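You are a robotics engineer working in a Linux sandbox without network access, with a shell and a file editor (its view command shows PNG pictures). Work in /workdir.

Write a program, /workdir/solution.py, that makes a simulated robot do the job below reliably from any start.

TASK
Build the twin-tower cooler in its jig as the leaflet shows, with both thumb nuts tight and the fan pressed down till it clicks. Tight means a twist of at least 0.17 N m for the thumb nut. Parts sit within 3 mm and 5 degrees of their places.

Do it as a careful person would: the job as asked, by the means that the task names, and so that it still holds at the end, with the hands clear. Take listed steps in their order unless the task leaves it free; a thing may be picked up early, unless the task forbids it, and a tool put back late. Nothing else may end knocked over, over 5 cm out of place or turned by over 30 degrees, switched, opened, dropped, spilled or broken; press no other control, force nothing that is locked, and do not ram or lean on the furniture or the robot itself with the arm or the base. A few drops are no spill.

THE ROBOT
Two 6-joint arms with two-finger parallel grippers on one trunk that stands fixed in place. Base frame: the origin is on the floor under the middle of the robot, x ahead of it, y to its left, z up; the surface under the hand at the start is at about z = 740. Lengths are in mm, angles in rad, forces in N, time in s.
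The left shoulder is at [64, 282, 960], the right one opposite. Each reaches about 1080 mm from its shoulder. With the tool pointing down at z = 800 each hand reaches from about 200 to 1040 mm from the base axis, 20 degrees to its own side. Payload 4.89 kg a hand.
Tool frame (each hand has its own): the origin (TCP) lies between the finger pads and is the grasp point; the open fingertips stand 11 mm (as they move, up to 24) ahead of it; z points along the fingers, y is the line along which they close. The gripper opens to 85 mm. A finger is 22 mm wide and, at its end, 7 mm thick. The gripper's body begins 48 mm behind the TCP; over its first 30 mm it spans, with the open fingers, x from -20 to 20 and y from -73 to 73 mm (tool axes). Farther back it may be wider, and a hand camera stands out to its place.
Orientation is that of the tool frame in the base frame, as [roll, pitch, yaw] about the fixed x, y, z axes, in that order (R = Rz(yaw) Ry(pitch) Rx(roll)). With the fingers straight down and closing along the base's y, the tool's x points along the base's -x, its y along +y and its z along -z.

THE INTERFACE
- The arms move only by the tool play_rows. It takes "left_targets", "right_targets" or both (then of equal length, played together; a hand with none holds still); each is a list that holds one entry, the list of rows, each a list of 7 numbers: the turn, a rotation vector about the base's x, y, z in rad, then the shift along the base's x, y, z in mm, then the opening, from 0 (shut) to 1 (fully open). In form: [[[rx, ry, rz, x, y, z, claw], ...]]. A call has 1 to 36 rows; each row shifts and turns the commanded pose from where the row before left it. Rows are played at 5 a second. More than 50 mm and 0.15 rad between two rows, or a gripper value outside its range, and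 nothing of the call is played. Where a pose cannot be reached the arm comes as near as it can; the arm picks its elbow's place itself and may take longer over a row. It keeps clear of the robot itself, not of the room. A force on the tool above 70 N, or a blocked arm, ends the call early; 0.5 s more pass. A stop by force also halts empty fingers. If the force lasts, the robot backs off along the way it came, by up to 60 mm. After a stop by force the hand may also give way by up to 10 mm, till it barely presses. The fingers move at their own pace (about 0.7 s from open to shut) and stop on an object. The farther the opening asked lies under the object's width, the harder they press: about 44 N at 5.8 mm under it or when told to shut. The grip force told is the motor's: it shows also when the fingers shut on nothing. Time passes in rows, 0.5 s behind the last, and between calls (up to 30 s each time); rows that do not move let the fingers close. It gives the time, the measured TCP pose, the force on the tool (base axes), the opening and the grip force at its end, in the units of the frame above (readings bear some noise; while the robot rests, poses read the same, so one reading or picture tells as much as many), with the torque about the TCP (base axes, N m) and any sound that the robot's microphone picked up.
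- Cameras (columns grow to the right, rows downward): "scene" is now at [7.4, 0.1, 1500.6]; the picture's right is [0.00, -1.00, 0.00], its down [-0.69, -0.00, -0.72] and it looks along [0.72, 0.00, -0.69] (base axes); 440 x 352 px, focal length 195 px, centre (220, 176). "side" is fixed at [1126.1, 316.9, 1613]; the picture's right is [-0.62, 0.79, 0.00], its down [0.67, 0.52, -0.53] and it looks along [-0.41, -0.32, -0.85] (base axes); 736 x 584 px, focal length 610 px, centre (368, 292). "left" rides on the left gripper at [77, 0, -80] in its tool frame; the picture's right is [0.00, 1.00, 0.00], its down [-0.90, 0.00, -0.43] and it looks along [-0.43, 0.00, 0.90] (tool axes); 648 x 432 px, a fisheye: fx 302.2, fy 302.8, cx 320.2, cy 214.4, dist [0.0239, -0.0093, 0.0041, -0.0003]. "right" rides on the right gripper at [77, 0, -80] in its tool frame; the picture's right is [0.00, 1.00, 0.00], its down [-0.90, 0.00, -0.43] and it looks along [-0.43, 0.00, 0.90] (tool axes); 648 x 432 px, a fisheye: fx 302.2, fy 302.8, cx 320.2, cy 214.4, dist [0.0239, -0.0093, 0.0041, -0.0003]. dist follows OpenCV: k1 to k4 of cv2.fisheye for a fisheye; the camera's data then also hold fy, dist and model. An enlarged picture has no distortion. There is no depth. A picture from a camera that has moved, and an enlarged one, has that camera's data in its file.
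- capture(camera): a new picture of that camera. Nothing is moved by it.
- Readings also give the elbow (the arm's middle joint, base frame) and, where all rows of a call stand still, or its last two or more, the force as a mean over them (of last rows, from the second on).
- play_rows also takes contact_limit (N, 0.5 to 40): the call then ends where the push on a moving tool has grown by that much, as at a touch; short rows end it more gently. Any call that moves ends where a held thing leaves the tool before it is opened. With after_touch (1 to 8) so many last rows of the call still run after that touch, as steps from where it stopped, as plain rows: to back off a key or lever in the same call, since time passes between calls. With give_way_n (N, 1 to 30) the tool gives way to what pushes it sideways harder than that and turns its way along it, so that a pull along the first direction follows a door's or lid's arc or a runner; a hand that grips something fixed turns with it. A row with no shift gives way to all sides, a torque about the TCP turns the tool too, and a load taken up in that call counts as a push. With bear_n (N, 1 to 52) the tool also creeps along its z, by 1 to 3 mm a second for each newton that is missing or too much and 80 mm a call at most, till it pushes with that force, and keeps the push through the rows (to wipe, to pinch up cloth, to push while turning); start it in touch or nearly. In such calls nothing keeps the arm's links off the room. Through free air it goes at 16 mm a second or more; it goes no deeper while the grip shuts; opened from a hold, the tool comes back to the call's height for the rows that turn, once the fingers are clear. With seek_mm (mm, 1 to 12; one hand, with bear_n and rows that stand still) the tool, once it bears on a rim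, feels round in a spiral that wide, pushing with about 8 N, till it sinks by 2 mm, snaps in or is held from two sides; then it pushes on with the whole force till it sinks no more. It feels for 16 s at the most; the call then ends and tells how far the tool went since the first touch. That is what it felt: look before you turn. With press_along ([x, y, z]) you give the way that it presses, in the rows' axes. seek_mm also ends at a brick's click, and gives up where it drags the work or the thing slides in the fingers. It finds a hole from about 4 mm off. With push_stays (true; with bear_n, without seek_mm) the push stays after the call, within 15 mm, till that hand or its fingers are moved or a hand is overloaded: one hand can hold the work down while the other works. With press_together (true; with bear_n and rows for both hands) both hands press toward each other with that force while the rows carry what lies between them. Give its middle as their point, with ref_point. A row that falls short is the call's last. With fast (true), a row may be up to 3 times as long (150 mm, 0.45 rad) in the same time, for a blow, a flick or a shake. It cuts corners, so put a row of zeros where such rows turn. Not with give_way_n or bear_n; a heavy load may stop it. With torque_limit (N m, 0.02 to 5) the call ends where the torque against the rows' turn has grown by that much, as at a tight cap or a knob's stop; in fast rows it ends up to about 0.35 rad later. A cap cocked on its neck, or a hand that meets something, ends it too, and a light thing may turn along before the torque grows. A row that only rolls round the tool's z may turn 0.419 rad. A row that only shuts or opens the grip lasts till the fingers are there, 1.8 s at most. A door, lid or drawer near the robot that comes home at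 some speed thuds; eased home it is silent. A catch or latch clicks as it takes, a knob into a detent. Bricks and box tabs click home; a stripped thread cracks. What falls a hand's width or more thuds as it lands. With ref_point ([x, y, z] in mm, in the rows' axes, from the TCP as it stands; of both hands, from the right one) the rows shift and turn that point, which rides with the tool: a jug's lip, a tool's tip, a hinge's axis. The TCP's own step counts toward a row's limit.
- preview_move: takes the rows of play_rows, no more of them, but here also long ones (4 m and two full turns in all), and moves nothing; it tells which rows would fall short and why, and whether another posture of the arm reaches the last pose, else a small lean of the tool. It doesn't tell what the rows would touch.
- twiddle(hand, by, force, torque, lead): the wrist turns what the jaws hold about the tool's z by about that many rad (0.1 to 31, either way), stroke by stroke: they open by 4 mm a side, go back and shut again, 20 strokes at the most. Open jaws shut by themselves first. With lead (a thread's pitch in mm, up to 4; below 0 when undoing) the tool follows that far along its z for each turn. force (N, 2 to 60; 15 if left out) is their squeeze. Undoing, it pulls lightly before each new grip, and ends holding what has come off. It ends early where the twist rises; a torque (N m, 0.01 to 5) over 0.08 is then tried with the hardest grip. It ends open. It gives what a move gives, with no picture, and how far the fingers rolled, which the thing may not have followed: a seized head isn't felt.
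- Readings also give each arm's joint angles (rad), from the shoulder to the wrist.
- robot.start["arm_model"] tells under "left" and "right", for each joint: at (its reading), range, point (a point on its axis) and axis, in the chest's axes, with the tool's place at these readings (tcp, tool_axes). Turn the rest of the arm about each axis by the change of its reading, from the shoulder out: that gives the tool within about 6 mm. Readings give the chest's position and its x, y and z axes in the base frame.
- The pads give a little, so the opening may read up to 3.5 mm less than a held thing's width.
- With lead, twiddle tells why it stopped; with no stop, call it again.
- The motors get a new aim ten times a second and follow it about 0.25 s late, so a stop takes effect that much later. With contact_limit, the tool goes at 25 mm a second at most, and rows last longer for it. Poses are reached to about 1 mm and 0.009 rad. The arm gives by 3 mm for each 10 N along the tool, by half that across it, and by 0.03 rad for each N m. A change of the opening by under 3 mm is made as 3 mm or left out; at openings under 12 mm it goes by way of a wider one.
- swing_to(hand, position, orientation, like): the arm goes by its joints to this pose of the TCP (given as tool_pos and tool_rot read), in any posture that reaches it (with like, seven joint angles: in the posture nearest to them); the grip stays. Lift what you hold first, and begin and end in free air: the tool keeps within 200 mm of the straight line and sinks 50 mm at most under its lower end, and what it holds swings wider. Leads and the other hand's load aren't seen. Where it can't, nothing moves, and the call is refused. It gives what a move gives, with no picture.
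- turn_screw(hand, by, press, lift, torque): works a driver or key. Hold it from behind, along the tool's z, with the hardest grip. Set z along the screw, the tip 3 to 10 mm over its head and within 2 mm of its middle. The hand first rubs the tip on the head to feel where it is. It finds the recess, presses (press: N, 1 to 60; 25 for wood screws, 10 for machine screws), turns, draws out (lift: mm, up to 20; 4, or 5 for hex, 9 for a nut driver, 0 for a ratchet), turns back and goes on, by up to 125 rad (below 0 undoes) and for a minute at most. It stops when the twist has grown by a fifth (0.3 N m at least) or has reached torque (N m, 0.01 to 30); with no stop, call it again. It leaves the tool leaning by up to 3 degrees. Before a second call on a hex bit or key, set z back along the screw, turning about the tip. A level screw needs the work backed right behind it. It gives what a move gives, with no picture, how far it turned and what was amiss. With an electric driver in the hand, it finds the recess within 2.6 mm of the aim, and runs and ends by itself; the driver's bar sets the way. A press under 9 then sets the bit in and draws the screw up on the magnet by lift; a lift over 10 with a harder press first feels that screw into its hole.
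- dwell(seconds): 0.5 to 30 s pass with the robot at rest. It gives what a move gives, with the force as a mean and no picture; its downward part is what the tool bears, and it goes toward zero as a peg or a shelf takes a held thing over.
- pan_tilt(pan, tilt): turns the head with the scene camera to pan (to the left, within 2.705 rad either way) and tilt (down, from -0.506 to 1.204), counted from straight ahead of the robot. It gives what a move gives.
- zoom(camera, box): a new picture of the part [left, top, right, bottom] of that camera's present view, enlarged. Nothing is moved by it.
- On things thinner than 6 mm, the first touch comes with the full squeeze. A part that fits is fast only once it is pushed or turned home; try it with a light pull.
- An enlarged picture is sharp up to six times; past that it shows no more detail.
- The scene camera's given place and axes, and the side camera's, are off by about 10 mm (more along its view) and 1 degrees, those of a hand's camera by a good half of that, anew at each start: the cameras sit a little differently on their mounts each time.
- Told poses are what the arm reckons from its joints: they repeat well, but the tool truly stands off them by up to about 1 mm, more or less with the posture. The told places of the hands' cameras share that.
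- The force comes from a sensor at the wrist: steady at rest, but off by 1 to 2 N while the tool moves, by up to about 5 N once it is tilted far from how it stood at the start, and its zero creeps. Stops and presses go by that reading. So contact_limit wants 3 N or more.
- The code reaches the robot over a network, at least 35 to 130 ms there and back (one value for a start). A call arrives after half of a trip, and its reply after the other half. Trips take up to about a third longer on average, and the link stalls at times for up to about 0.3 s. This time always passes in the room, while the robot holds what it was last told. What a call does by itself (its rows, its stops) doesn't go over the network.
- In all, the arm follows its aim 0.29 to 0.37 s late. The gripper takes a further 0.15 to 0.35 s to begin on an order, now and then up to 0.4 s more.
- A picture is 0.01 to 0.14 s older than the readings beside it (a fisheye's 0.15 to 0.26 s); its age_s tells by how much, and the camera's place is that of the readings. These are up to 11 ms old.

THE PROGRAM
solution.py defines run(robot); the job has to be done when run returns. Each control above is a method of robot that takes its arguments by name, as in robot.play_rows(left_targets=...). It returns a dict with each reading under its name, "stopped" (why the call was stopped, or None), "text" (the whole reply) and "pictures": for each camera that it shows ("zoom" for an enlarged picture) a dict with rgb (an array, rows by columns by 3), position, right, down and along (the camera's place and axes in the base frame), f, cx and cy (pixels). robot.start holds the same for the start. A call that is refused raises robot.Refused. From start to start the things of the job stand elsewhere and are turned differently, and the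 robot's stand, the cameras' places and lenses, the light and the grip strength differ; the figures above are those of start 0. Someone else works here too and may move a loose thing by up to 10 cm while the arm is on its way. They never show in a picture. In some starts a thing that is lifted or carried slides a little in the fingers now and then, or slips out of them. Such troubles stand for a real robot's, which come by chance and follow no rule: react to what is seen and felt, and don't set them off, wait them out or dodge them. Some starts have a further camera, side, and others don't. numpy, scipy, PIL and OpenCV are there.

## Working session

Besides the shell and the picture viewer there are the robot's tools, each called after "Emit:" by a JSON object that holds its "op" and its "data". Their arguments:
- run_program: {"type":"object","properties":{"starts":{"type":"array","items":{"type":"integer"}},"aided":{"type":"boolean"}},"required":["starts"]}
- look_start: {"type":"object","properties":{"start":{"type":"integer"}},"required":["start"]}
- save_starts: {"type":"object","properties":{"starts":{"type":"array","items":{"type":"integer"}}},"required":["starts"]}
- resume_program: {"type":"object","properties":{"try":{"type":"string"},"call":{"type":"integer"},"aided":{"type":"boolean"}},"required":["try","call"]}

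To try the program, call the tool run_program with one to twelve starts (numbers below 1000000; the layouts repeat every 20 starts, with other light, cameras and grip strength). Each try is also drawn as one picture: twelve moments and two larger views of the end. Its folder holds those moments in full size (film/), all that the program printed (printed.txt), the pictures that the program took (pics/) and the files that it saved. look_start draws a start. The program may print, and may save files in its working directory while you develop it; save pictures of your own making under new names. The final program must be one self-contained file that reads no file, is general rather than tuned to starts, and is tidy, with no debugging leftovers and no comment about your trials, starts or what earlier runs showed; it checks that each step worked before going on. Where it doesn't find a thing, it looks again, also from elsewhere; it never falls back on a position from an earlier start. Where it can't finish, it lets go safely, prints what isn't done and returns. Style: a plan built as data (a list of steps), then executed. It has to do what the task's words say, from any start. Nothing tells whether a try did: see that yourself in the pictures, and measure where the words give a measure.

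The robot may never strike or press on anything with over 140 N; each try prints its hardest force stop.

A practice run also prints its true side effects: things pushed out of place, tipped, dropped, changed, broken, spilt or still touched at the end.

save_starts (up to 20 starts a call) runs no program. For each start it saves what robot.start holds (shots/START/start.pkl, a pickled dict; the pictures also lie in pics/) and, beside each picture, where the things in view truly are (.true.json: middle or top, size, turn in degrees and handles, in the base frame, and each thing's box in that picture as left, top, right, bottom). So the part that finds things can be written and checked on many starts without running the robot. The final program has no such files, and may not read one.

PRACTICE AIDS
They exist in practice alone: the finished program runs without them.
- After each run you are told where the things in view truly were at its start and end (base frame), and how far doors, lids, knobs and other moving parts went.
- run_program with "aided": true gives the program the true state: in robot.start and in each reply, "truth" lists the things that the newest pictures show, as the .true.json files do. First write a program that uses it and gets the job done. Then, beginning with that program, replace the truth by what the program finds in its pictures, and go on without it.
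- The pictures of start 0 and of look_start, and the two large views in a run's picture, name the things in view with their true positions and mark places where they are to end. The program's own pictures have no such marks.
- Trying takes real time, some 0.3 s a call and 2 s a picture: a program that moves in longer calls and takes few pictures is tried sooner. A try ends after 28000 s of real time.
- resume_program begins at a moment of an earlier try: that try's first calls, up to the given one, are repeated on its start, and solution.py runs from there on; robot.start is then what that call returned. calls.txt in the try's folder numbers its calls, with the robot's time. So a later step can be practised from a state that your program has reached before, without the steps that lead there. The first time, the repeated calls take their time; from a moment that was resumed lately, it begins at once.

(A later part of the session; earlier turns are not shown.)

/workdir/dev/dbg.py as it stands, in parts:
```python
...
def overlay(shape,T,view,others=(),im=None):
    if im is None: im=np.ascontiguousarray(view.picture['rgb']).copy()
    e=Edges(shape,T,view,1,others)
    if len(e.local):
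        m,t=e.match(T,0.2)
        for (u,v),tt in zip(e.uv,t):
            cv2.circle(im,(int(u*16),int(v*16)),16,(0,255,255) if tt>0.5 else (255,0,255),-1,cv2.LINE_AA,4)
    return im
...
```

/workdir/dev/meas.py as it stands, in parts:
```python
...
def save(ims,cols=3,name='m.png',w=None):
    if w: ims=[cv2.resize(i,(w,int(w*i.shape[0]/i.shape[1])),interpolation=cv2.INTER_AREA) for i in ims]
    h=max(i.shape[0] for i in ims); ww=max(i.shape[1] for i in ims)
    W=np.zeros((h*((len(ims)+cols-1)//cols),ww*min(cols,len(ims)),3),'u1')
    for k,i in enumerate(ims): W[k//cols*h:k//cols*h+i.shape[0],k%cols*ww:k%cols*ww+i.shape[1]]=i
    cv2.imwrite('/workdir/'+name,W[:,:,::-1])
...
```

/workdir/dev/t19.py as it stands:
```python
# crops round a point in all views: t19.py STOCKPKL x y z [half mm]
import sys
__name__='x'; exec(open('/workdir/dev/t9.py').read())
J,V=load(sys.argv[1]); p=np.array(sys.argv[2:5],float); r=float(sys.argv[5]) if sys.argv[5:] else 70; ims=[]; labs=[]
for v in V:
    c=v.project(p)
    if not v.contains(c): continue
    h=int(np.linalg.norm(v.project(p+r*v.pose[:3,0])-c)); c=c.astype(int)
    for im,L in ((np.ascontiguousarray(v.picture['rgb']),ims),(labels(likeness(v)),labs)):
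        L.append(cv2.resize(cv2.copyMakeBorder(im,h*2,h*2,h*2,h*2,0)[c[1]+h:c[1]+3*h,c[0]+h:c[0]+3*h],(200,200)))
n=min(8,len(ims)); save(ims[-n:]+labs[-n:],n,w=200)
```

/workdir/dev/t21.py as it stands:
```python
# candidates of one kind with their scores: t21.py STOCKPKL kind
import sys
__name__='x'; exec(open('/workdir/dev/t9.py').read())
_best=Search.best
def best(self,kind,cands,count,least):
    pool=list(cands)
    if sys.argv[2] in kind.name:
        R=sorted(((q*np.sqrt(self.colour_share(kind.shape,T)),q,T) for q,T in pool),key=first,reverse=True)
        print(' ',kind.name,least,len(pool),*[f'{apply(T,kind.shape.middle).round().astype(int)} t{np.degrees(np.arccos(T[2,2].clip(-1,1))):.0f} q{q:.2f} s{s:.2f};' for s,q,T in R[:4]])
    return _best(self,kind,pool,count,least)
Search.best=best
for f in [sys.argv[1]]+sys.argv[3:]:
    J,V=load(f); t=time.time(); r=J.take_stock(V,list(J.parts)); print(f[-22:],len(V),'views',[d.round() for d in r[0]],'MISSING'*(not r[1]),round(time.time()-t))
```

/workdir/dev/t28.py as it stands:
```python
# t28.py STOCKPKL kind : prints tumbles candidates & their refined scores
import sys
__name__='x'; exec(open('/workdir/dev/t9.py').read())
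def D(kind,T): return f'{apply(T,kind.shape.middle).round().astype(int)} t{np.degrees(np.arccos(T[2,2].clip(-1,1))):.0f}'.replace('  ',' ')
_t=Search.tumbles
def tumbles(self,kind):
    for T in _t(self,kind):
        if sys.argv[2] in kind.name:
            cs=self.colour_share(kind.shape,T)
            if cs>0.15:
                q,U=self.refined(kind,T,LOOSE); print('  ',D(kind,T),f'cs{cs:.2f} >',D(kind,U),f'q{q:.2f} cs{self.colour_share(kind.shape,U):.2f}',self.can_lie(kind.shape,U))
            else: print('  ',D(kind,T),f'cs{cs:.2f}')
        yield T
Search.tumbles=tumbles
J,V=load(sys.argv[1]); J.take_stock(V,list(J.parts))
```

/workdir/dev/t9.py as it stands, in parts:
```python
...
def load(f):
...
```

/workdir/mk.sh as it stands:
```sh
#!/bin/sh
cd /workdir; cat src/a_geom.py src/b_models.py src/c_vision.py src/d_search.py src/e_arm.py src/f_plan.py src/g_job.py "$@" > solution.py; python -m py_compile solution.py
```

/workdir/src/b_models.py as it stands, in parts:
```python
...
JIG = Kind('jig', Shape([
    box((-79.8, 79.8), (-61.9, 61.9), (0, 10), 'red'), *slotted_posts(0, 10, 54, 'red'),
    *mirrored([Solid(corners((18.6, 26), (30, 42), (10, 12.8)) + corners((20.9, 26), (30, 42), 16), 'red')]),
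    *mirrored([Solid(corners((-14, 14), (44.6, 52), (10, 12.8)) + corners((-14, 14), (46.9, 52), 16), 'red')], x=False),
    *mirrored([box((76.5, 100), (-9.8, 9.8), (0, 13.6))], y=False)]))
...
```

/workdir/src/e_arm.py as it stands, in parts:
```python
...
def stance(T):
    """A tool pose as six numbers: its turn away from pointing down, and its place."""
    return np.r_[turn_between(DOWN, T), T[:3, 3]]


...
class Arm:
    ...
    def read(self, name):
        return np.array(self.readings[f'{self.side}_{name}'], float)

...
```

```bash
cd /workdir && cat dev/dbg.py dev/dbg2.py dev/brief.sh && ./mk.sh dev/dbg.py dev/dbg2.py && grep -c DROP solution.py; df -h /workdir | tail -1
```

```text
import pickle, time
np.set_printoptions(precision=2,suppress=True,linewidth=170)
def overlay(shape,T,view,others=(),im=None):
    if im is None: im=np.ascontiguousarray(view.picture['rgb']).copy()
    e=Edges(shape,T,view,1,others)
    if len(e.local):
        m,t=e.match(T,0.2)
        for (u,v),tt in zip(e.uv,t):
            cv2.circle(im,(int(u*16),int(v*16)),16,(0,255,255) if tt>0.5 else (255,0,255),-1,cv2.LINE_AA,4)
    return im
NPIC=[0]
def show(tag,view,*posed):
    im=None
    for i,(s,T) in enumerate(posed): im=overlay(s,T,view,posed[:i]+posed[i+1:],im)
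    NPIC[0]+=1; cv2.imwrite(f'v{NPIC[0]:03d}_{tag.replace(" ","_")}.jpg',im[:,:,::-1])
def P6(T): return f'{T[:3,3]} {np.degrees(Rotation.from_matrix(T[:3,:3]).as_rotvec())}'
LOG=open('log.txt','a')
def log(*a): print(*a,file=LOG,flush=True)
_call=Arm.call
def call(self,control,**a):
    t=time.time(); r=_call(self,control,**a)
    opts={k:v for k,v in a.items() if not k.endswith('targets')}; n=len(a.get(self.side+'_targets',[[]])[0])
    if control!='zoom':
        log(f'  [{r.get("time_s")}] {self.side[0]} {control[:4]} n={n} {opts or ""} -> {stance(self.pose)[3:].round(1)} {np.degrees(stance(self.pose)[:3]).round(1)} F{self.read("contact_force")} M{self.read("ft_torque")[2]} w{self.width} g{self.read("grasp_force")}',(r['stopped'] or '')[:90],{k:v for k,v in r.items() if not k.startswith(('left_','right_','chest','head','text','time_s','stopped','pictures','truth')) and 'joints allow' not in k} or '')
    return r
Arm.call=call
NAME={id(k.shape):k.name for k in (JIG,BASE,PIPE,CLAMP,NUT,PACK,COVER,FAN,HOLDER,REST,LEAFLET)}
import sys
JOB=[None]
_fit=fit
def fit(shape,T,views,free,reach=3.0,others=(),mount_free=None):
    U,q=_fit(shape,T,views,free,reach,others,mount_free)
    f=sys._getframe(1); caller=f.f_code.co_name
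    if caller in('<genexpr>','<listcomp>'): caller=f.f_back.f_code.co_name
    if caller=='locate': QS.append(round(float(q),2))
    elif caller!='refined':
        m=apply(U,shape.middle)-apply(T,shape.middle); nm=NAME.get(id(shape),'asm')
        if caller=='over': show(caller+'_'+nm,views[0],(shape,U))
        log(f'    fit {caller} {nm} q={q:.2f} moved {m.round(1)} {np.degrees(turn_between(T,U)).round(1)}',f'pic {NPIC[0]}' if caller=='over' else '')
    return U,q
QS=[]
_locate=locate
def locate(shape,T,view,slack,span,others=(),about=None):
    QS.clear(); t=time.time()
    U,q=_locate(shape,T,view,slack,span,others,about)
    caller=sys._getframe(1).f_code.co_name; nm=NAME.get(id(shape),'asm'); m=apply(U,shape.middle)-apply(T,shape.middle)
    show(caller+'_'+nm,view,(shape,U),*[o for o in others if id(o[0]) not in NAME or o[0] is JIG.shape])
    log(f'    locate {caller} {nm} q={q:.2f} {QS} moved {m.round(1)} {np.degrees(turn_between(T,U)).round(1)} pic {NPIC[0]} {time.time()-t:.1f}s')
    pic=dict(view.picture); pic['rgb']=cv2.imencode('.jpg',np.asarray(pic['rgb']),[cv2.IMWRITE_JPEG_QUALITY,98,cv2.IMWRITE_JPEG_SAMPLING_FACTOR,cv2.IMWRITE_JPEG_SAMPLING_FACTOR_444])[1]
    pickle.dump(dict(caller=caller,name=nm,T=T,U=U,q=q,pic=pic,mount=view.mount,tool=view.tool,width=round(JOB[0].arm.width),slack=slack,span=span,about=about,
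        others=[(NAME.get(id(s),'asm'),V) for s,V in others],built=[PLAN.index(s) for s in JOB[0].built]),open(f'loc{NPIC[0]:03d}.pkl','wb'))
    return U,q
def traced(name):
    f=getattr(Job,name)
    def g(self,*a,**k):
        JOB[0]=self
        t=time.time(); what=[x.kind.name for x in a if hasattr(x,'kind')]
        log(f'> {name}',*what)
        before=[(x.kind.name,x.pose) for x in a[1]] if name=='take_stock' else 0
        try: r=f(self,*a,**k)
        except Setback as e:
            if not hasattr(e,'told'): log('!! SETBACK',e); e.told=1
            raise
        if name=='take_stock':
            log('  stock',*[f'{t.kind.name[-5:]}{apply(t.pose,t.kind.shape.middle).round().astype(int)}t{np.degrees(np.arccos(t.pose[2,2].clip(-1,1))):.0f}' for t in self.fixtures+self.parts],'DOUBTS',[d.round() for d in r[0]],'MISSING'*(not r[1]),f'{time.time()-t:.0f}s')
            NPIC[0]+=1
            pickle.dump(dict(views=[dict(pic={**v.picture,'rgb':cv2.imencode('.jpg',np.asarray(v.picture['rgb']),[cv2.IMWRITE_JPEG_QUALITY,98,cv2.IMWRITE_JPEG_SAMPLING_FACTOR,cv2.IMWRITE_JPEG_SAMPLING_FACTOR_444])[1]},side=[x.side for x in self.arms if x.mount is v.mount][0],pose=v.tool,mount=v.mount,width=round(2*v.fingers.solids[0].low[1])) for v in a[0]],before=before,jig=self.jig,built=[PLAN.index(s) for s in self.built]),open(f'stock{NPIC[0]:03d}.pkl','wb'))
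        if name=='calibrate': pickle.dump(dict(jig=self.jig,mounts=[x.mount for x in self.arms],offsets=[x.offset for x in self.arms],eyes=[x.eye for x in self.arms]),open('cal.pkl','wb'))
        return r
    g.__name__=name
    setattr(Job,name,g)
    for s in PLAN:
        if s.action is f: s.action=g
for n in 'survey calibrate take_stock pick set_down insert set_aside recover mount run_down tighten press'.split(): traced(n)
_nm=next_move
def next_move(arms,part,goals,stops,obstacles,lift,tried):
    t=time.time(); m=_nm(arms,part,goals,stops,obstacles,lift,tried)
    log('  plan',part.kind.name,m and f'{m.grip.arm.side} w{m.grip.width} from {stance(part.pose@m.grip.pose)[3:].round()} {np.degrees(stance(part.pose@m.grip.pose)[:3]).round()} to {stance(m.goal@m.grip.pose)[3:].round(1)} {np.degrees(stance(m.goal@m.grip.pose)[:3]).round()} final={m.final}',f'{time.time()-t:.1f}s')
    return m
#!/bin/sh
# brief.sh RUNDIR [from line] : the events of a run
grep -n "SETBACK\|DROPPED\|stock \|plan \|will drop" $1/log.txt | awk -F: -v a=${2:-0} '$1>=a' | sed 's/  */ /g; s/\[ /[/g; s/aflet\[[^]]*\]t0 //; s/older\[[^]]*\]t0 //; s/rest\[[^]]*\]t0 //; s/\(cover\|pack\)\[[^]]*\]t0 //g; s/\. / /g; s/\.\]/]/g' | cut -c1-${3:-230}
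0
/dev/vda        252G  6.8G   75G   9% /
```

Emit:
{"op": "run_program", "data": {"starts": [300,301,302,303,304,305,306,307,308,309]}}

```text
start 300: the program ran to its end; ended at 1568 s after 612 calls; force stops 0; side effects: none; picture: runs/021_start300/film.png
truly, at the start (base frame, mm): grooved base middle [645.0, -44.0, 754.0], turned -91.0 degrees; clamp block middle [654.0, 48.0, 750.0], turned 82.0 degrees; u-shaped heat pipe middle [858.0, 272.0, 801.0], turned -90.0 degrees; u-shaped heat pipe middle [924.0, 272.0, 801.0], turned -90.0 degrees; fin pack middle [652.0, -182.0, 755.0], turned -87.0 degrees; fin pack middle [965.0, -12.0, 755.0], turned -100.0 degrees; fin pack middle [866.0, -122.0, 755.0], turned 8.0 degrees; fin pack middle [987.0, -231.0, 755.0], turned -96.0 degrees; tower cover middle [857.0, -346.0, 747.0], turned 26.0 degrees; tower cover middle [776.0, -223.0, 747.0], turned 98.0 degrees; thumb nut middle [642.0, -363.0, 751.0], turned 132.0 degrees; thumb nut middle [640.0, -260.0, 751.0], turned 11.0 degrees; tower fan middle [754.0, 160.0, 775.0], turned -24.0 degrees; fan rest middle [716.0, 168.0, 753.0], turned -59.0 degrees; pipe holder middle [902.0, 272.0, 760.0], turned -90.0 degrees
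truly, at the end (base frame, mm): grooved base middle [830.0, 50.0, 764.0], turned -90.0 degrees; clamp block middle [622.0, -2.0, 750.0], turned 78.0 degrees; u-shaped heat pipe middle [842.0, 49.0, 809.0], turned -90.0 degrees; u-shaped heat pipe middle [820.0, 50.0, 809.0], turned -90.0 degrees; fin pack middle [652.0, -182.0, 755.0], turned -87.0 degrees; fin pack middle [965.0, -12.0, 755.0], turned -100.0 degrees; fin pack middle [866.0, -122.0, 755.0], turned 8.0 degrees; fin pack middle [987.0, -231.0, 755.0], turned -96.0 degrees; tower cover middle [857.0, -346.0, 747.0], turned 26.0 degrees; tower cover middle [776.0, -223.0, 747.0], turned 98.0 degrees; thumb nut middle [642.0, -363.0, 751.0], turned 132.0 degrees; thumb nut middle [640.0, -260.0, 751.0], turned 11.0 degrees; tower fan middle [677.0, 310.0, 759.0], turned 0.0 degrees
Setback: the grooved base does not go in
Setback: the heat pipe does not go in
Setback: the clamp block does not go in
Setback: the fingers missed the clamp block
Setback: the clamp block does not sit right in the fingers
Setback: the clamp block does not sit right in the fingers
Setback: the clamp block does not go in
Setback: the clamp block does not sit right in the fingers
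Not done: mount clamp block, mount thumb nut, run down thumb nut, tighten thumb nut, mount fin pack, mount tower cover, mount fan, press fan

start 301: the program ran to its end; ended at 1066 s after 366 calls; force stops 0; side effects: none; picture: runs/021_start301/film.png
truly, at the start (base frame, mm): grooved base middle [486.0, 369.0, 754.0], turned 1.0 degrees; clamp block middle [532.0, 116.0, 750.0], turned -83.0 degrees; u-shaped heat pipe middle [650.0, 421.0, 801.0], turned -98.0 degrees; u-shaped heat pipe middle [716.0, 412.0, 801.0], turned -98.0 degrees; fin pack middle [854.0, -143.0, 755.0], turned -143.0 degrees; fin pack middle [515.0, 2.0, 755.0], turned -108.0 degrees; fin pack middle [733.0, -87.0, 755.0], turned 113.0 degrees; fin pack middle [740.0, -174.0, 755.0], turned -88.0 degrees; tower cover middle [650.0, -225.0, 747.0], turned -129.0 degrees; tower cover middle [527.0, -142.0, 747.0], turned -32.0 degrees; thumb nut middle [610.0, -57.0, 751.0], turned 179.0 degrees; thumb nut middle [498.0, 221.0, 751.0], turned 42.0 degrees; tower fan middle [762.0, 118.0, 766.0], turned -16.0 degrees; fan rest middle [560.0, 365.0, 753.0], turned -90.0 degrees; pipe holder middle [694.0, 415.0, 760.0], turned -98.0 degrees
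truly, at the end (base frame, mm): grooved base middle [680.0, 150.0, 764.0], turned 91.0 degrees; clamp block middle [680.0, 150.0, 770.0], turned -90.0 degrees; u-shaped heat pipe middle [669.0, 150.0, 809.0], turned -90.0 degrees; u-shaped heat pipe middle [691.0, 150.0, 809.0], turned -90.0 degrees; fin pack middle [680.0, 104.0, 839.0], turned -90.0 degrees; fin pack middle [681.0, 196.0, 809.0], turned -90.0 degrees; fin pack middle [680.0, 104.0, 809.0], turned 89.0 degrees; fin pack middle [681.0, 196.0, 839.0], turned -90.0 degrees; tower cover middle [680.0, 104.0, 861.0], turned -90.0 degrees; tower cover middle [680.0, 196.0, 861.0], turned -90.0 degrees; thumb nut middle [713.0, 150.0, 781.0], turned -104.0 degrees; thumb nut middle [647.0, 149.0, 781.0], turned 102.0 degrees; tower fan middle [680.0, 150.0, 823.0], turned -90.0 degrees; fan rest middle [560.0, 365.0, 753.0], turned -90.0 degrees
The cooler is built.

start 302: the program ran to its end; ended at 860 s after 303 calls; force stops 0; side effects: none; picture: runs/021_start302/film.png
truly, at the start (base frame, mm): grooved base middle [534.0, 60.0, 754.0], turned 79.0 degrees; clamp block middle [530.0, 204.0, 750.0], turned 115.0 degrees; u-shaped heat pipe middle [675.0, 387.0, 801.0], turned -87.0 degrees; u-shaped heat pipe middle [741.0, 391.0, 801.0], turned -87.0 degrees; fin pack middle [751.0, -113.0, 755.0], turned -42.0 degrees; fin pack middle [696.0, 7.0, 755.0], turned -59.0 degrees; fin pack middle [654.0, -280.0, 755.0], turned 173.0 degrees; fin pack middle [576.0, -195.0, 755.0], turned -21.0 degrees; tower cover middle [583.0, -33.0, 747.0], turned 54.0 degrees; tower cover middle [495.0, -163.0, 747.0], turned -178.0 degrees; thumb nut middle [505.0, -2.0, 751.0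], turned 14.0 degrees; thumb nut middle [770.0, 270.0, 751.0], turned 168.0 degrees; tower fan middle [574.0, 362.0, 775.0], turned 12.0 degrees; fan rest middle [540.0, 359.0, 753.0], turned -54.0 degrees; pipe holder middle [719.0, 389.0, 760.0], turned -87.0 degrees
truly, at the end (base frame, mm): grooved base middle [680.0, 150.0, 764.0], turned 91.0 degrees; clamp block middle [680.0, 150.0, 770.0], turned 90.0 degrees; u-shaped heat pipe middle [691.0, 150.0, 809.0], turned -90.0 degrees; u-shaped heat pipe middle [669.0, 150.0, 809.0], turned -90.0 degrees; fin pack middle [681.0, 103.0, 809.0], turned -90.0 degrees; fin pack middle [680.0, 195.0, 809.0], turned -90.0 degrees; fin pack middle [681.0, 103.0, 839.0], turned 90.0 degrees; fin pack middle [681.0, 195.0, 839.0], turned -90.0 degrees; tower cover middle [680.0, 195.0, 861.0], turned 90.0 degrees; tower cover middle [680.0, 103.0, 861.0], turned -90.0 degrees; thumb nut middle [713.0, 150.0, 781.0], turned 90.0 degrees; thumb nut middle [647.0, 149.0, 781.0], turned -118.0 degrees; tower fan middle [680.0, 150.0, 823.0], turned -90.0 degrees; fan rest middle [540.0, 359.0, 753.0], turned -54.0 degrees
The cooler is built.

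start 303: the program ran to its end; ended at 1123 s after 389 calls; force stops 0; side effects: none; picture: runs/021_start303/film.png
truly, at the start (base frame, mm): grooved base middle [645.0, 172.0, 754.0], turned -62.0 degrees; clamp block middle [647.0, 32.0, 750.0], turned -133.0 degrees; u-shaped heat pipe middle [765.0, 325.0, 801.0], turned -54.0 degrees; u-shaped heat pipe middle [818.0, 364.0, 801.0], turned -54.0 degrees; fin pack middle [756.0, -48.0, 755.0], turned -3.0 degrees; fin pack middle [783.0, -282.0, 755.0], turned 37.0 degrees; fin pack middle [872.0, -15.0, 755.0], turned 38.0 degrees; fin pack middle [865.0, -160.0, 755.0], turned -7.0 degrees; tower cover middle [621.0, -96.0, 747.0], turned 99.0 degrees; tower cover middle [706.0, -304.0, 747.0], turned -1.0 degrees; thumb nut middle [588.0, 295.0, 751.0], turned -156.0 degrees; thumb nut middle [679.0, 106.0, 751.0], turned -177.0 degrees; tower fan middle [914.0, 72.0, 759.0], turned 52.0 degrees; fan rest middle [660.0, 315.0, 753.0], turned -90.0 degrees; pipe holder middle [801.0, 351.0, 760.0], turned -54.0 degrees
truly, at the end (base frame, mm): grooved base middle [780.0, 100.0, 764.0], turned -89.0 degrees; clamp block middle [780.0, 100.0, 770.0], turned -89.0 degrees; u-shaped heat pipe middle [791.0, 100.0, 809.0], turned -90.0 degrees; u-shaped heat pipe middle [769.0, 100.0, 809.0], turned -90.0 degrees; fin pack middle [780.0, 54.0, 809.0], turned -90.0 degrees; fin pack middle [780.0, 53.0, 839.0], turned -89.0 degrees; fin pack middle [780.0, 146.0, 809.0], turned 90.0 degrees; fin pack middle [780.0, 145.0, 839.0], turned -90.0 degrees; tower cover middle [779.0, 146.0, 861.0], turned 90.0 degrees; tower cover middle [779.0, 53.0, 861.0], turned -90.0 degrees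; thumb nut middle [813.0, 100.0, 781.0], turned -79.0 degrees; thumb nut middle [747.0, 99.0, 781.0], turned -95.0 degrees; tower fan middle [780.0, 100.0, 823.0], turned 90.0 degrees
Setback: a part slipped out of the right hand
Setback: a part slipped out of the left hand
The cooler is built.

start 304: the program ran to its end; ended at 956 s after 320 calls; force stops 0; side effects: none; picture: runs/021_start304/film.png
truly, at the start (base frame, mm): grooved base middle [661.0, -59.0, 754.0], turned 37.0 degrees; clamp block middle [684.0, 52.0, 750.0], turned -86.0 degrees; u-shaped heat pipe middle [805.0, 230.0, 801.0], turned -85.0 degrees; u-shaped heat pipe middle [871.0, 236.0, 801.0], turned -85.0 degrees; fin pack middle [932.0, -115.0, 755.0], turned 180.0 degrees; fin pack middle [994.0, -253.0, 755.0], turned 148.0 degrees; fin pack middle [804.0, -165.0, 755.0], turned 135.0 degrees; fin pack middle [643.0, -183.0, 755.0], turned -178.0 degrees; tower cover middle [765.0, -437.0, 747.0], turned -151.0 degrees; tower cover middle [769.0, -320.0, 747.0], turned 89.0 degrees; thumb nut middle [976.0, -26.0, 751.0], turned -151.0 degrees; thumb nut middle [923.0, -43.0, 751.0], turned 107.0 degrees; tower fan middle [650.0, 175.0, 769.0], turned -100.0 degrees; fan rest middle [676.0, 230.0, 753.0], turned -100.0 degrees; pipe holder middle [849.0, 234.0, 760.0], turned -85.0 degrees
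truly, at the end (base frame, mm): grooved base middle [830.0, 0.0, 764.0], turned 91.0 degrees; clamp block middle [830.0, -1.0, 770.0], turned -90.0 degrees; u-shaped heat pipe middle [841.0, 0.0, 809.0], turned -90.0 degrees; u-shaped heat pipe middle [819.0, -1.0, 809.0], turned -90.0 degrees; fin pack middle [830.0, 46.0, 809.0], turned 90.0 degrees; fin pack middle [831.0, -46.0, 839.0], turned 90.0 degrees; fin pack middle [831.0, -47.0, 809.0], turned 90.0 degrees; fin pack middle [830.0, 46.0, 839.0], turned -90.0 degrees; tower cover middle [830.0, -47.0, 861.0], turned -90.0 degrees; tower cover middle [830.0, 46.0, 861.0], turned 90.0 degrees; thumb nut middle [863.0, 0.0, 781.0], turned -67.0 degrees; thumb nut middle [797.0, -1.0, 781.0], turned 60.0 degrees; tower fan middle [830.0, -1.0, 823.0], turned 89.0 degrees
The cooler is built.

start 305: the program ran to its end; ended at 1175 s after 428 calls; force stops 0; side effects: none; picture: runs/021_start305/film.png
truly, at the start (base frame, mm): grooved base middle [656.0, 138.0, 754.0], turned -18.0 degrees; clamp block middle [585.0, 115.0, 750.0], turned 179.0 degrees; u-shaped heat pipe middle [773.0, 355.0, 801.0], turned -97.0 degrees; u-shaped heat pipe middle [839.0, 347.0, 801.0], turned -97.0 degrees; fin pack middle [750.0, -10.0, 755.0], turned -71.0 degrees; fin pack middle [939.0, -131.0, 755.0], turned 83.0 degrees; fin pack middle [741.0, -101.0, 755.0], turned -154.0 degrees; fin pack middle [851.0, -140.0, 755.0], turned 51.0 degrees; tower cover middle [697.0, -187.0, 747.0], turned 5.0 degrees; tower cover middle [613.0, -32.0, 747.0], turned -31.0 degrees; thumb nut middle [854.0, 39.0, 751.0], turned 20.0 degrees; thumb nut middle [873.0, 242.0, 751.0], turned 43.0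 degrees; tower fan middle [618.0, 417.0, 759.0], turned 33.0 degrees; fan rest middle [644.0, 350.0, 753.0], turned -65.0 degrees; pipe holder middle [817.0, 349.0, 760.0], turned -97.0 degrees
truly, at the end (base frame, mm): grooved base middle [780.0, 150.0, 764.0], turned -89.0 degrees; clamp block middle [781.0, 150.0, 770.0], turned -89.0 degrees; u-shaped heat pipe middle [769.0, 150.0, 809.0], turned -90.0 degrees; u-shaped heat pipe middle [791.0, 150.0, 809.0], turned -90.0 degrees; fin pack middle [780.0, 196.0, 809.0], turned -90.0 degrees; fin pack middle [780.0, 103.0, 839.0], turned 90.0 degrees; fin pack middle [780.0, 104.0, 809.0], turned -90.0 degrees; fin pack middle [780.0, 196.0, 839.0], turned 90.0 degrees; tower cover middle [779.0, 103.0, 861.0], turned 90.0 degrees; tower cover middle [779.0, 196.0, 861.0], turned -90.0 degrees; thumb nut middle [813.0, 150.0, 781.0], turned 161.0 degrees; thumb nut middle [747.0, 149.0, 781.0], turned 142.0 degrees; tower fan middle [781.0, 150.0, 823.0], turned 90.0 degrees
Setback: the clamp block does not sit right in the fingers
Setback: a part slipped out of the left hand
The cooler is built.

start 306: the program ran to its end; ended at 780 s after 272 calls; force stops 0; side effects: none; picture: runs/021_start306/film.png
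truly, at the start (base frame, mm): grooved base middle [637.0, 84.0, 754.0], turned -81.0 degrees; clamp block middle [570.0, -99.0, 750.0], turned 127.0 degrees; u-shaped heat pipe middle [791.0, 259.0, 801.0], turned -87.0 degrees; u-shaped heat pipe middle [857.0, 262.0, 801.0], turned -87.0 degrees; fin pack middle [794.0, -169.0, 755.0], turned 127.0 degrees; fin pack middle [665.0, -289.0, 755.0], turned -123.0 degrees; fin pack middle [685.0, -139.0, 755.0], turned 27.0 degrees; fin pack middle [862.0, -343.0, 755.0], turned 145.0 degrees; tower cover middle [624.0, -6.0, 747.0], turned -122.0 degrees; tower cover middle [576.0, -202.0, 747.0], turned -59.0 degrees; thumb nut middle [869.0, -91.0, 751.0], turned -149.0 degrees; thumb nut middle [587.0, -381.0, 751.0], turned -100.0 degrees; tower fan middle [708.0, 159.0, 768.0], turned -92.0 degrees; fan rest middle [673.0, 218.0, 753.0], turned -92.0 degrees; pipe holder middle [836.0, 261.0, 760.0], turned -87.0 degrees
truly, at the end (base frame, mm): grooved base middle [777.0, -16.0, 774.0], turned -85.0 degrees; clamp block middle [570.0, -99.0, 750.0], turned 127.0 degrees; u-shaped heat pipe middle [791.0, 259.0, 801.0], turned -87.0 degrees; u-shaped heat pipe middle [857.0, 262.0, 801.0], turned -87.0 degrees; fin pack middle [794.0, -169.0, 755.0], turned 127.0 degrees; fin pack middle [665.0, -289.0, 755.0], turned -123.0 degrees; fin pack middle [685.0, -139.0, 755.0], turned 27.0 degrees; fin pack middle [862.0, -343.0, 755.0], turned 145.0 degrees; tower cover middle [624.0, -6.0, 747.0], turned -122.0 degrees; tower cover middle [576.0, -202.0, 747.0], turned -59.0 degrees; thumb nut middle [869.0, -91.0, 751.0], turned -149.0 degrees; thumb nut middle [587.0, -381.0, 751.0], turned -100.0 degrees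; tower fan middle [708.0, 159.0, 768.0], turned -92.0 degrees
Setback: a part slipped out of the right hand
Setback: no grooved base is to be seen
Setback: no grooved base is to be seen
Setback: no grooved base is to be seen
Setback: no grooved base is to be seen
Setback: no grooved base is to be seen
Not done: mount grooved base, mount heat pipe, mount clamp block, mount thumb nut, run down thumb nut, tighten thumb nut, mount fin pack, mount tower cover, mount fan, press fan

start 307: the program ran to its end; ended at 958 s after 342 calls; force stops 0; side effects: none; picture: runs/021_start307/film.png
truly, at the start (base frame, mm): grooved base middle [504.0, 232.0, 754.0], turned 152.0 degrees; clamp block middle [414.0, 207.0, 750.0], turned 27.0 degrees; u-shaped heat pipe middle [656.0, 361.0, 801.0], turned -116.0 degrees; u-shaped heat pipe middle [716.0, 332.0, 801.0], turned -116.0 degrees; fin pack middle [456.0, -11.0, 755.0], turned -131.0 degrees; fin pack middle [657.0, -90.0, 755.0], turned 62.0 degrees; fin pack middle [544.0, -155.0, 755.0], turned 47.0 degrees; fin pack middle [646.0, -216.0, 755.0], turned -40.0 degrees; tower cover middle [740.0, -68.0, 747.0], turned -175.0 degrees; tower cover middle [442.0, 85.0, 747.0], turned -91.0 degrees; thumb nut middle [734.0, 76.0, 751.0], turned -144.0 degrees; thumb nut middle [746.0, -144.0, 751.0], turned 121.0 degrees; tower fan middle [446.0, 367.0, 760.0], turned -178.0 degrees; fan rest middle [537.0, 371.0, 753.0], turned -103.0 degrees; pipe holder middle [696.0, 342.0, 760.0], turned -116.0 degrees; cooler leaflet middle [920.0, 86.0, 873.0], turned -83.0 degrees
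truly, at the end (base frame, mm): grooved base middle [630.0, 100.0, 764.0], turned 91.0 degrees; clamp block middle [631.0, 100.0, 770.0], turned 91.0 degrees; u-shaped heat pipe middle [619.0, 100.0, 809.0], turned -90.0 degrees; u-shaped heat pipe middle [641.0, 100.0, 809.0], turned -90.0 degrees; fin pack middle [631.0, 146.0, 809.0], turned -90.0 degrees; fin pack middle [630.0, 53.0, 809.0], turned 90.0 degrees; fin pack middle [631.0, 145.0, 839.0], turned 90.0 degrees; fin pack middle [631.0, 53.0, 839.0], turned -90.0 degrees; tower cover middle [630.0, 53.0, 861.0], turned -90.0 degrees; tower cover middle [630.0, 146.0, 861.0], turned -90.0 degrees; thumb nut middle [597.0, 99.0, 781.0], turned -69.0 degrees; thumb nut middle [663.0, 100.0, 781.0], turned -160.0 degrees; tower fan middle [631.0, 100.0, 823.0], turned -90.0 degrees; fan rest middle [537.0, 371.0, 753.0], turned -103.0 degrees
Setback: a part slipped out of the right hand
The cooler is built.

start 308: the program ran to its end; ended at 1133 s after 388 calls; force stops 0; side effects: none; picture: runs/021_start308/film.png
truly, at the start (base frame, mm): grooved base middle [848.0, 41.0, 754.0], turned -162.0 degrees; clamp block middle [583.0, -5.0, 750.0], turned 25.0 degrees; u-shaped heat pipe middle [767.0, 233.0, 801.0], turned -82.0 degrees; u-shaped heat pipe middle [833.0, 242.0, 801.0], turned -82.0 degrees; fin pack middle [828.0, -162.0, 755.0], turned 143.0 degrees; fin pack middle [807.0, -276.0, 755.0], turned 158.0 degrees; fin pack middle [852.0, -49.0, 755.0], turned -94.0 degrees; fin pack middle [855.0, -365.0, 755.0], turned 177.0 degrees; tower cover middle [642.0, -351.0, 747.0], turned 134.0 degrees; tower cover middle [762.0, -429.0, 747.0], turned -132.0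 degrees; thumb nut middle [505.0, 49.0, 751.0], turned -114.0 degrees; thumb nut middle [732.0, -235.0, 751.0], turned 137.0 degrees; tower fan middle [521.0, 154.0, 768.0], turned -109.0 degrees; fan rest middle [577.0, 209.0, 753.0], turned -109.0 degrees; pipe holder middle [811.0, 239.0, 760.0], turned -82.0 degrees
truly, at the end (base frame, mm): grooved base middle [730.0, 0.0, 764.0], turned -90.0 degrees; clamp block middle [730.0, -1.0, 770.0], turned 91.0 degrees; u-shaped heat pipe middle [741.0, 0.0, 809.0], turned -90.0 degrees; u-shaped heat pipe middle [719.0, 0.0, 809.0], turned -90.0 degrees; fin pack middle [730.0, -46.0, 809.0], turned 90.0 degrees; fin pack middle [731.0, 46.0, 839.0], turned 90.0 degrees; fin pack middle [730.0, 46.0, 809.0], turned -90.0 degrees; fin pack middle [730.0, -46.0, 839.0], turned 90.0 degrees; tower cover middle [730.0, 45.0, 861.0], turned 90.0 degrees; tower cover middle [730.0, -46.0, 861.0], turned -90.0 degrees; thumb nut middle [697.0, -1.0, 781.0], turned -43.0 degrees; thumb nut middle [763.0, 0.0, 781.0], turned -148.0 degrees; tower fan middle [730.0, -1.0, 823.0], turned 90.0 degrees
Setback: a part slipped out of the right hand
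Setback: a part slipped out of the right hand
The cooler is built.

start 309: the program ran to its end; ended at 909 s after 314 calls; force stops 0; side effects: none; picture: runs/021_start309/film.png
truly, at the start (base frame, mm): grooved base middle [571.0, 126.0, 754.0], turned 91.0 degrees; clamp block middle [634.0, -58.0, 750.0], turned -180.0 degrees; u-shaped heat pipe middle [740.0, 275.0, 801.0], turned -116.0 degrees; u-shaped heat pipe middle [799.0, 246.0, 801.0], turned -116.0 degrees; fin pack middle [619.0, -179.0, 755.0], turned -148.0 degrees; fin pack middle [568.0, -272.0, 755.0], turned -168.0 degrees; fin pack middle [833.0, -115.0, 755.0], turned -51.0 degrees; fin pack middle [714.0, -211.0, 755.0], turned 104.0 degrees; tower cover middle [800.0, -303.0, 747.0], turned -146.0 degrees; tower cover middle [656.0, -316.0, 747.0], turned -162.0 degrees; thumb nut middle [758.0, -142.0, 751.0], turned -119.0 degrees; thumb nut middle [560.0, -59.0, 751.0], turned 83.0 degrees; tower fan middle [784.0, 99.0, 765.0], turned 90.0 degrees; fan rest middle [610.0, 215.0, 753.0], turned -90.0 degrees; pipe holder middle [780.0, 256.0, 760.0], turned -116.0 degrees
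truly, at the end (base frame, mm): grooved base middle [730.0, 0.0, 764.0], turned 91.0 degrees; clamp block middle [730.0, -1.0, 770.0], turned -90.0 degrees; u-shaped heat pipe middle [719.0, 0.0, 809.0], turned -90.0 degrees; u-shaped heat pipe middle [741.0, 0.0, 809.0], turned -90.0 degrees; fin pack middle [730.0, 45.0, 839.0], turned -90.0 degrees; fin pack middle [731.0, -46.0, 839.0], turned -90.0 degrees; fin pack middle [730.0, 46.0, 809.0], turned -89.0 degrees; fin pack middle [730.0, -47.0, 809.0], turned 90.0 degrees; tower cover middle [730.0, 45.0, 861.0], turned -90.0 degrees; tower cover middle [731.0, -46.0, 861.0], turned -90.0 degrees; thumb nut middle [763.0, 0.0, 781.0], turned -45.0 degrees; thumb nut middle [697.0, 0.0, 781.0], turned 154.0 degrees; tower fan middle [730.0, -1.0, 823.0], turned -90.0 degrees
The cooler is built.
```

```bash
cd /workdir && sed -n 1,110p runs/021_start300/log.txt | grep -v "play n=.* F\[ *-\?[0-2]\.[0-9]* *-\?[0-2]\.[0-9]* *-\?[0-2]\.[0-9]*\].* $" | cut -c1-260
```

```text
> recover
> survey
  [6.8] r play n=17  -> [ 400.5 -519.9 1100.6] [-0.  0. -0.] F[ 0.1 -0.1  0. ] M0.0 w85.1 g0.0  
> calibrate
    fit calibrate jig q=0.78 moved [-3.1 16.5  0. ] [ 0.  0. -0.] 
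    fit calibrate jig q=0.78 moved [0. 0. 0.] [0. 0. 0.] 
    fit calibrate jig q=0.78 moved [0. 0. 0.] [0. 0. 0.] 
    fit calibrate jig q=0.78 moved [-0. -0.  0.] [0. 0. 0.] 
    fit calibrate jig q=0.54 moved [-5.4  9.5  0. ] [0.  0.  0.1] 
    fit calibrate jig q=0.59 moved [-1.7  3.8  0. ] [ 0.  0. -0.] 
    fit calibrate jig q=0.60 moved [2.  1.2 0. ] [ 0.  0. -0.] 
    fit calibrate jig q=0.61 moved [0.4 0.3 0. ] [ 0.  0. -0.] 
> take_stock
  stock aflet[1122   45  873]t0 older[900 269 760]t0  rest[714 166 754]t0  pipe[855 269 802]t1  pipe[921 269 801]t1 cover[ 857 -347  747]t0 cover[ 775 -224  747]t0  pack[ 986 -232  755]t0  pack[ 652 -183  755]t0  pack[ 865 -123  755]t0 block[652  45 752]t0  ba
  [110.9] l play n=13  -> [ 440.2  200.8 1039.6] [-0.1  0.1 -0.2] F[ 0.1 -0.2  0. ] M-0.01 w85.1 g0.0  
  [178.3] l play n=14  -> [ 817.4   25.8 1018. ] [  1.3  -5.8 -74.3] F[ 0.1 -0.2  0. ] M0.0 w85.1 g0.1  
> take_stock
  stock aflet[1121   45  874]t0 older[899 270 760]t0  rest[715 165 753]t0  pipe[855 269 801]t1  pipe[921 270 802]t0 cover[ 857 -347  747]t0 cover[ 775 -224  747]t0  pack[ 986 -233  756]t0  pack[ 651 -183  755]t0 block[652  45 751]t0  base[643 -46 756]t0 b nut[
> take_stock
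  stock aflet[1121   45  874]t0 older[899 270 760]t0  rest[715 165 753]t0  pipe[855 269 801]t1  pipe[921 270 802]t0 cover[ 857 -347  747]t0 cover[ 775 -224  747]t0  pack[ 986 -232  755]t0  pack[ 651 -183  755]t0  pack[ 865 -123  756]t0  pack[964 -13 755]t0 blo
> mount grooved base
> set_aside fan
  plan fan left w60.0 from [752. 159. 789.] [-0. -0. 67.] to [676.2 307.5 772.5] [ 0. -0.  0.] final=True 0.8s
> pick fan
    locate pick fan q=0.75 [0.75, 0.75, 0.75, 0.75, 0.76, 0.76] moved [ 3.3 -0.9 -0.3] [ 0. -0. -0.] pic 4 0.2s
  [268.2] l play n=3  -> [755.8 158.2 833.7] [-0.1  0.  67.7] F[-0.2 -0.3  0. ] M0.01 w70.3 g0.0  
  [272.2] l play n=1  -> [756.2 158.3 788.9] [-0.1  0.  67.7] F[ 0.   0.1 -1. ] M0.0 w59.9 g34.0  
  [273.4] l play n=2  -> [756.2 158.3 788.9] [-0.1  0.  67.7] F[ 0.1  0.2 -1. ] M0.0 w59.9 g33.8  
> set_down
    locate line_up fan q=0.74 [0.74, 0.53, 0.5, 0.47, 0.48, 0.5] moved [ 0.9 -2.5  0. ] [ 0.3 -0.1  0. ] pic 5 0.2s
  plan grooved base left w72 from [643. -46. 769.] [-0.  0. 89.] to [827.8  47.3 777.7] [-0.  0. 90.] final=True 1.4s
> pick grooved base
    locate pick grooved base q=0.76 [0.46, 0.76, 0.55, 0.73, 0.76, 0.76] moved [ 4.5 -0.9 -0.4] [ 0.   0.  -0.1] pic 6 0.2s
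  [299.5] l play n=3 {'contact_limit': 15} -> [647.4 -47.1 783.3] [ 0.4 -0.1 88.5] F[ 0.2  0.1 -3.5] M-0.01 w71.7 g29.5  
> insert grooved base
    locate line_up grooved base q=0.72 [0.72, 0.72, 0.47, 0.72, 0.46, 0.59] moved [ 1.7 -0.1 -0. ] [ 0.1 -0.1  0.2] pic 7 0.3s
    fit line_up jig q=0.42 moved [-0.4  0.2  0.2] [-0.1 -0.  -0.1] 
  [311.0] l play n=10 {'contact_limit': 8.0} -> [825.7  47.5 810.7] [ 0.1 -0.2 89.9] F[ 0.2  0.3 -3.2] M-0.03 w71.7 g30.3  
    locate line_up grooved base q=0.72 [0.72, 0.72, 0.72, 0.72, 0.72, 0.71] moved [0.2 0.6 0.3] [ 0.2  0.2 -0.6] pic 8 0.2s
    fit line_up jig q=0.42 moved [-0.5  0.3  0.3] [-0.1 -0.   0. ] 
  [314.4] l play n=3  -> [825.1  47.3 805.3] [ 0.2 -0.2 90.4] F[-0.1 -0.1 -3.2] M0.0 w71.7 g29.7  
  [321.5] l play n=10 {'contact_limit': 8.0} -> [825.3  47.2 810.2] [ 0.2 -0.2 90.4] F[ 0.3  0.3 -3.4] M-0.02 w71.7 g29.9  
    locate line_up grooved base q=0.72 [0.72, 0.71, 0.71, 0.71, 0.71, 0.71] moved [-0.1  0.   0.2] [ 0.1  0.1 -0.2] pic 9 0.2s
    fit line_up jig q=0.42 moved [-0.6  0.2  0.3] [-0.1 -0.  -0. ] 
```

```bash
cd /workdir && dev/brief.sh runs/021_start306 0 330; for d in runs/021_*; do echo $d; grep "fit calibrate" $d/log.txt | awk 'NR%4==0' ; done
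```

```text
32: stock pipe[857 261 801]t1 pipe[791 258 802]t1 fan[708 159 768]t90 block[570 -100 750]t0 base[637 83 754]t0 b nut[868 -92 751]t0 b nut[586 -382 751]t0 DOUBTS [] 100s
34: plan grooved base right w72 from [637 83 768] [0 0 -81] to [780.1 -0.7 777.7] [0 0 -90] final=True 7.7s
46:!! SETBACK a part slipped out of the right hand
63: stock pipe[857 261 801]t1 pipe[791 258 802]t1 fan[708 159 768]t90 block[569 -100 750]t0 b nut[586 -382 751]t0 b nut[869 -91 751]t0 DOUBTS [] MISSING 32s
78: stock pipe[857 261 801]t1 pipe[791 258 802]t1 fan[707 159 768]t90 block[569 -100 750]t0 b nut[586 -382 751]t0 b nut[868 -92 751]t0 DOUBTS [] MISSING 35s
80:!! SETBACK no grooved base is to be seen
96: stock pipe[791 258 803]t1 pipe[857 261 798]t0 fan[708 159 768]t90 block[569 -100 750]t0 b nut[869 -91 751]t0 b nut[586 -382 751]t0 DOUBTS [] MISSING 20s
111: stock pipe[857 261 801]t1 pipe[791 258 802]t1 fan[707 159 768]t90 block[569 -100 750]t0 b nut[586 -382 751]t0 b nut[868 -92 751]t0 DOUBTS [] MISSING 38s
113:!! SETBACK no grooved base is to be seen
129: stock pipe[858 261 802]t1 pipe[791 258 802]t1 fan[708 159 768]t90 block[569 -100 750]t0 b nut[869 -91 751]t0 b nut[586 -382 751]t0 DOUBTS [array([1043., -454., 767])] MISSING 25s
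147: stock pipe[857 261 800]t1 pipe[791 258 801]t1 fan[707 159 768]t90 block[569 -100 750]t0 b nut[586 -382 751]t0 b nut[868 -92 751]t0 DOUBTS [] MISSING 32s
149:!! SETBACK no grooved base is to be seen
165: stock pipe[791 258 802]t1 pipe[857 261 800]t1 fan[708 159 768]t90 block[569 -99 750]t0 b nut[586 -382 751]t0 b nut[869 -91 751]t0 DOUBTS [] MISSING 16s
180: stock pipe[857 261 802]t1 pipe[791 258 800]t1 fan[707 159 768]t90 block[569 -100 750]t0 b nut[586 -382 751]t0 b nut[868 -92 751]t0 DOUBTS [] MISSING 28s
182:!! SETBACK no grooved base is to be seen
198: stock pipe[857 261 801]t1 pipe[791 258 797]t1 fan[708 159 768]t90 block[569 -100 750]t0 b nut[586 -382 751]t0 b nut[868 -91 751]t0 DOUBTS [] MISSING 20s
213: stock pipe[857 261 801]t1 pipe[791 258 800]t1 fan[707 159 768]t90 block[569 -100 750]t0 b nut[586 -382 751]t0 b nut[868 -92 751]t0 DOUBTS [] MISSING 27s
215:!! SETBACK no grooved base is to be seen
runs/021_start300
    fit calibrate jig q=0.78 moved [-0. -0.  0.] [0. 0. 0.] 
    fit calibrate jig q=0.61 moved [0.4 0.3 0. ] [ 0.  0. -0.] 
runs/021_start301
    fit calibrate jig q=0.77 moved [-0. -0.  0.] [ 0.  0. -0.] 
    fit calibrate jig q=0.71 moved [0. 0. 0.] [0. 0. 0.] 
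runs/021_start302
    fit calibrate jig q=0.79 moved [-0.  0.  0.] [0. 0. 0.] 
    fit calibrate jig q=0.80 moved [ 0. -0.  0.] [0. 0. 0.] 
runs/021_start303
    fit calibrate jig q=0.79 moved [-0.  0.  0.] [0. 0. 0.] 
    fit calibrate jig q=0.77 moved [-0.  0.  0.] [0. 0. 0.] 
runs/021_start304
    fit calibrate jig q=0.77 moved [0. 0. 0.] [0. 0. 0.] 
    fit calibrate jig q=0.79 moved [-0. -0.  0.] [0. 0. 0.] 
runs/021_start305
    fit calibrate jig q=0.79 moved [-0.  0.  0.] [0. 0. 0.] 
    fit calibrate jig q=0.80 moved [-0. -0.  0.] [ 0.  0. -0.] 
runs/021_start306
    fit calibrate jig q=0.80 moved [-0.  0.  0.] [0. 0. 0.] 
    fit calibrate jig q=0.78 moved [-0.  0.  0.] [ 0.  0. -0.] 
runs/021_start307
    fit calibrate jig q=0.77 moved [-0.  0.  0.] [0. 0. 0.] 
    fit calibrate jig q=0.78 moved [-0.  0.  0.] [0. 0. 0.] 
runs/021_start308
    fit calibrate jig q=0.73 moved [0. 0. 0.] [0. 0. 0.] 
    fit calibrate jig q=0.79 moved [-0.  0.  0.] [ 0.  0. -0.] 
runs/021_start309
    fit calibrate jig q=0.75 moved [-0.  0.  0.] [0. 0. 0.] 
    fit calibrate jig q=0.78 moved [-0.  0.  0.] [ 0.  0. -0.] 
```

```bash
cd /workdir && cat > dev/t31.py <<'EOF'
import sys
__name__='x'; exec(open('/workdir/dev/t9.py').read())
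M=[]
for f in sorted(glob.glob('runs/0[12]*/cal.pkl')):
    c=pickle.load(open(f,'rb'))
    for m in c['mounts']: M.append(np.r_[m[:3,3],np.degrees(Rotation.from_matrix(m[:3,:3]).as_rotvec())])
    if '021' in f: print(f[5:17],c['jig'][:3,3].round(1),M[-2].round(1),M[-1].round(1),np.round(c['offsets'],1).ravel())
M=np.array(M); print(len(M),M.mean(0),M.std(0),np.abs(M).max(0))
EOF
python dev/t31.py; python dev/t19.py runs/021_start306/stock00[45].pkl 777 -16 774 110 2>/dev/null || ls runs/021_start306/*.pkl
```

```text
021_start300 [827.8  47.3 740. ] [ 9.6 -3.8  2.6  0.1  1.1  0.1] [ 0.6 -3.8 -2.   0.   0.1 -0.6] [-0.3  0.2  0.   0.5  0.7  0. ]
021_start301 [680.3 149.2 740. ] [-2.1 -2.1  1.7  0.4  0.3 -0.2] [ 0.8 -1.3 -1.6 -0.4 -0.1 -0.2] [0.1 0.3 0.  0.6 0.3 0. ]
021_start302 [679.7 150.  740. ] [-1.1  1.5 -1.5  0.1  0.2  0.9] [ 5.1  4.  -4.9 -0.6 -0.5  0.4] [-0.4 -0.1  0.  -0.5  1.1  0. ]
021_start303 [779.4  99.5 740. ] [ 0.9  5.9  4.9  0.  -0.1  0.4] [-0.7 -6.4 10.5  0.1 -0.2  0.2] [ 0.4  0.1  0.   0.7 -0.6  0. ]
021_start304 [829.6  -1.1 740. ] [ 1.6 -0.5 -2.  -0.  -0.4  0.2] [-4.7  4.1  1.6 -0.5  0.2 -0.2] [0.1 0.5 0.  1.  0.  0. ]
021_start305 [779.9 149.4 740. ] [ 5.1  1.6  6.4 -0.  -0.2  0.1] [  2.   -1.  -10.1  -0.5   0.5   0.2] [ 0.4  0.2  0.   0.9 -0.8  0. ]
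021_start306 [780.1  -0.7 740. ] [-0.4  2.3 -1.7  0.2 -0.3 -0.4] [-4.6  4.  -2.2 -0.1  0.7 -0.3] [0.  0.6 0.  1.  0.3 0. ]
021_start307 [629.6 100.1 740. ] [ 0.   4.3 -4.1  0.   0.1  0.1] [ 0.4 -1.6 -4.7 -0.2  0.1 -0.4] [ 0.3 -0.2  0.  -0.  -1.   0. ]
021_start308 [730.   -0.7 740. ] [-3.2 -1.8 -1.1 -0.6 -0.3  0.2] [ 1.1  0.8  6.  -0.1 -0.1 -0.1] [-0.   0.3  0.   0.6  0.6  0. ]
021_start309 [729.5  -0.1 740. ] [ 1.9  2.5  2.5  0.7  0.5 -0.3] [-2.2  2.8 -3.5  0.3 -0.1 -0.4] [ 0.4 -0.1  0.   0.3 -0.9  0. ]
100 [ 0.76 -0.55 -0.82 -0.01  0.02 -0.05] [3.46 3.03 6.7  0.34 0.34 0.38] [ 9.64  7.65 21.1   0.75  1.05  1.12]
runs/021_start306/cal.pkl
runs/021_start306/loc002.pkl
runs/021_start306/stock001.pkl
runs/021_start306/stock003.pkl
runs/021_start306/stock004.pkl
runs/021_start306/stock005.pkl
runs/021_start306/stock006.pkl
runs/021_start306/stock007.pkl
runs/021_start306/stock008.pkl
runs/021_start306/stock009.pkl
runs/021_start306/stock010.pkl
runs/021_start306/stock011.pkl
runs/021_start306/stock012.pkl
```

```bash
cd /workdir && cat > dev/t32.py <<'EOF'
import sys
__name__='x'; exec(open('/workdir/dev/t9.py').read())
f='runs/021_start300/stock001.pkl'; J,V=load(f); D=pickle.load(open(f,'rb'))
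own=[v for v,d in zip(V,D['views']) if d['side']=='left']
save([overlay(JIG.shape,J.jig,v) for v in own],4,w=450)
print([stance(v.tool).round(1) for v in own])
EOF
python dev/t32.py; cp m.png m1.png; python dev/t19.py runs/021_start306/stock004.pkl 777 -16 774 110; python dev/t28.py runs/021_start306/stock004.pkl base;  python dev/t21.py runs/021_start306/stock004.pkl base
```

```text
[array([  -0. ,   -0. ,    0. ,  519.6,  400.4, 1099.7]), array([   0. ,   -0.2,   -0. ,  830.6,  400.2, 1099.8]), array([  -0. ,   -0.2,    0. ,  829.6,  130.5, 1099.9]), array([  -0. ,    0. ,   -0. ,  519.7,  129.6, 1099.6]), array([  0. ,  -0. ,   1.3, 840.4,  63.1, 976.3]), array([ -0. ,  -0.1,   0. , 859.7,  40.7, 920.7]), array([  0. ,  -0.1,  -1.3, 822. ,   9.9, 977.6])]
   [838 -14 765] t55 cs0.46 > [834 -19 766] t52 q0.28 cs0.49 False
   [843  7 764] t72 cs0.13
   [834 -18 769] t55 cs0.57 > [832 -19 760] t60 q0.28 cs0.68 False
   [844 -19 756] t71 cs0.28 > [857 -18 712] t73 q0.18 cs0.33 False
   [846 -12 749] t72 cs0.28 > [856 -11 715] t75 q0.22 cs0.31 False
   [844 -29 759] t70 cs0.31 > [847 -29 741] t80 q0.23 cs0.31 False
   [681 159 780] t76 cs0.33 > [685 162 775] t78 q0.40 cs0.30 False
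   [681 162 785] t79 cs0.26 > [685 167 778] t79 q0.39 cs0.18 False
   [649 155 766] t95 cs0.22 > [655 162 755] t86 q0.31 cs0.33 False
   [679 157 791] t80 cs0.34 > [687 151 780] t81 q0.33 cs0.18 False
   [670 153 787] t98 cs0.15 > [676 152 768] t100 q0.32 cs0.09 False
   [653 174 733] t86 cs0.26 > [666 175 728] t66 q0.00 cs0.10 False
   [723 27 757] t94 cs0.04
   [709 -14 763] t89 cs0.06
   [706 -23 731] t88 cs0.04
   [726 -35 742] t100 cs0.05
   [746 -81 724] t102 cs0.02
   [722  5 754] t95 cs0.03
  grooved base 0.5 0
  grooved base 0.44 29 [1031 -503  751] t128 q0.34 s0.30; [1033 -523  751] t128 q0.33 s0.30; [1050 -519  760] t37 q0.42 s0.29; [1054 -451  755] t0 q0.37 s0.28;
_start306/stock004.pkl 19 views [] MISSING 34
```

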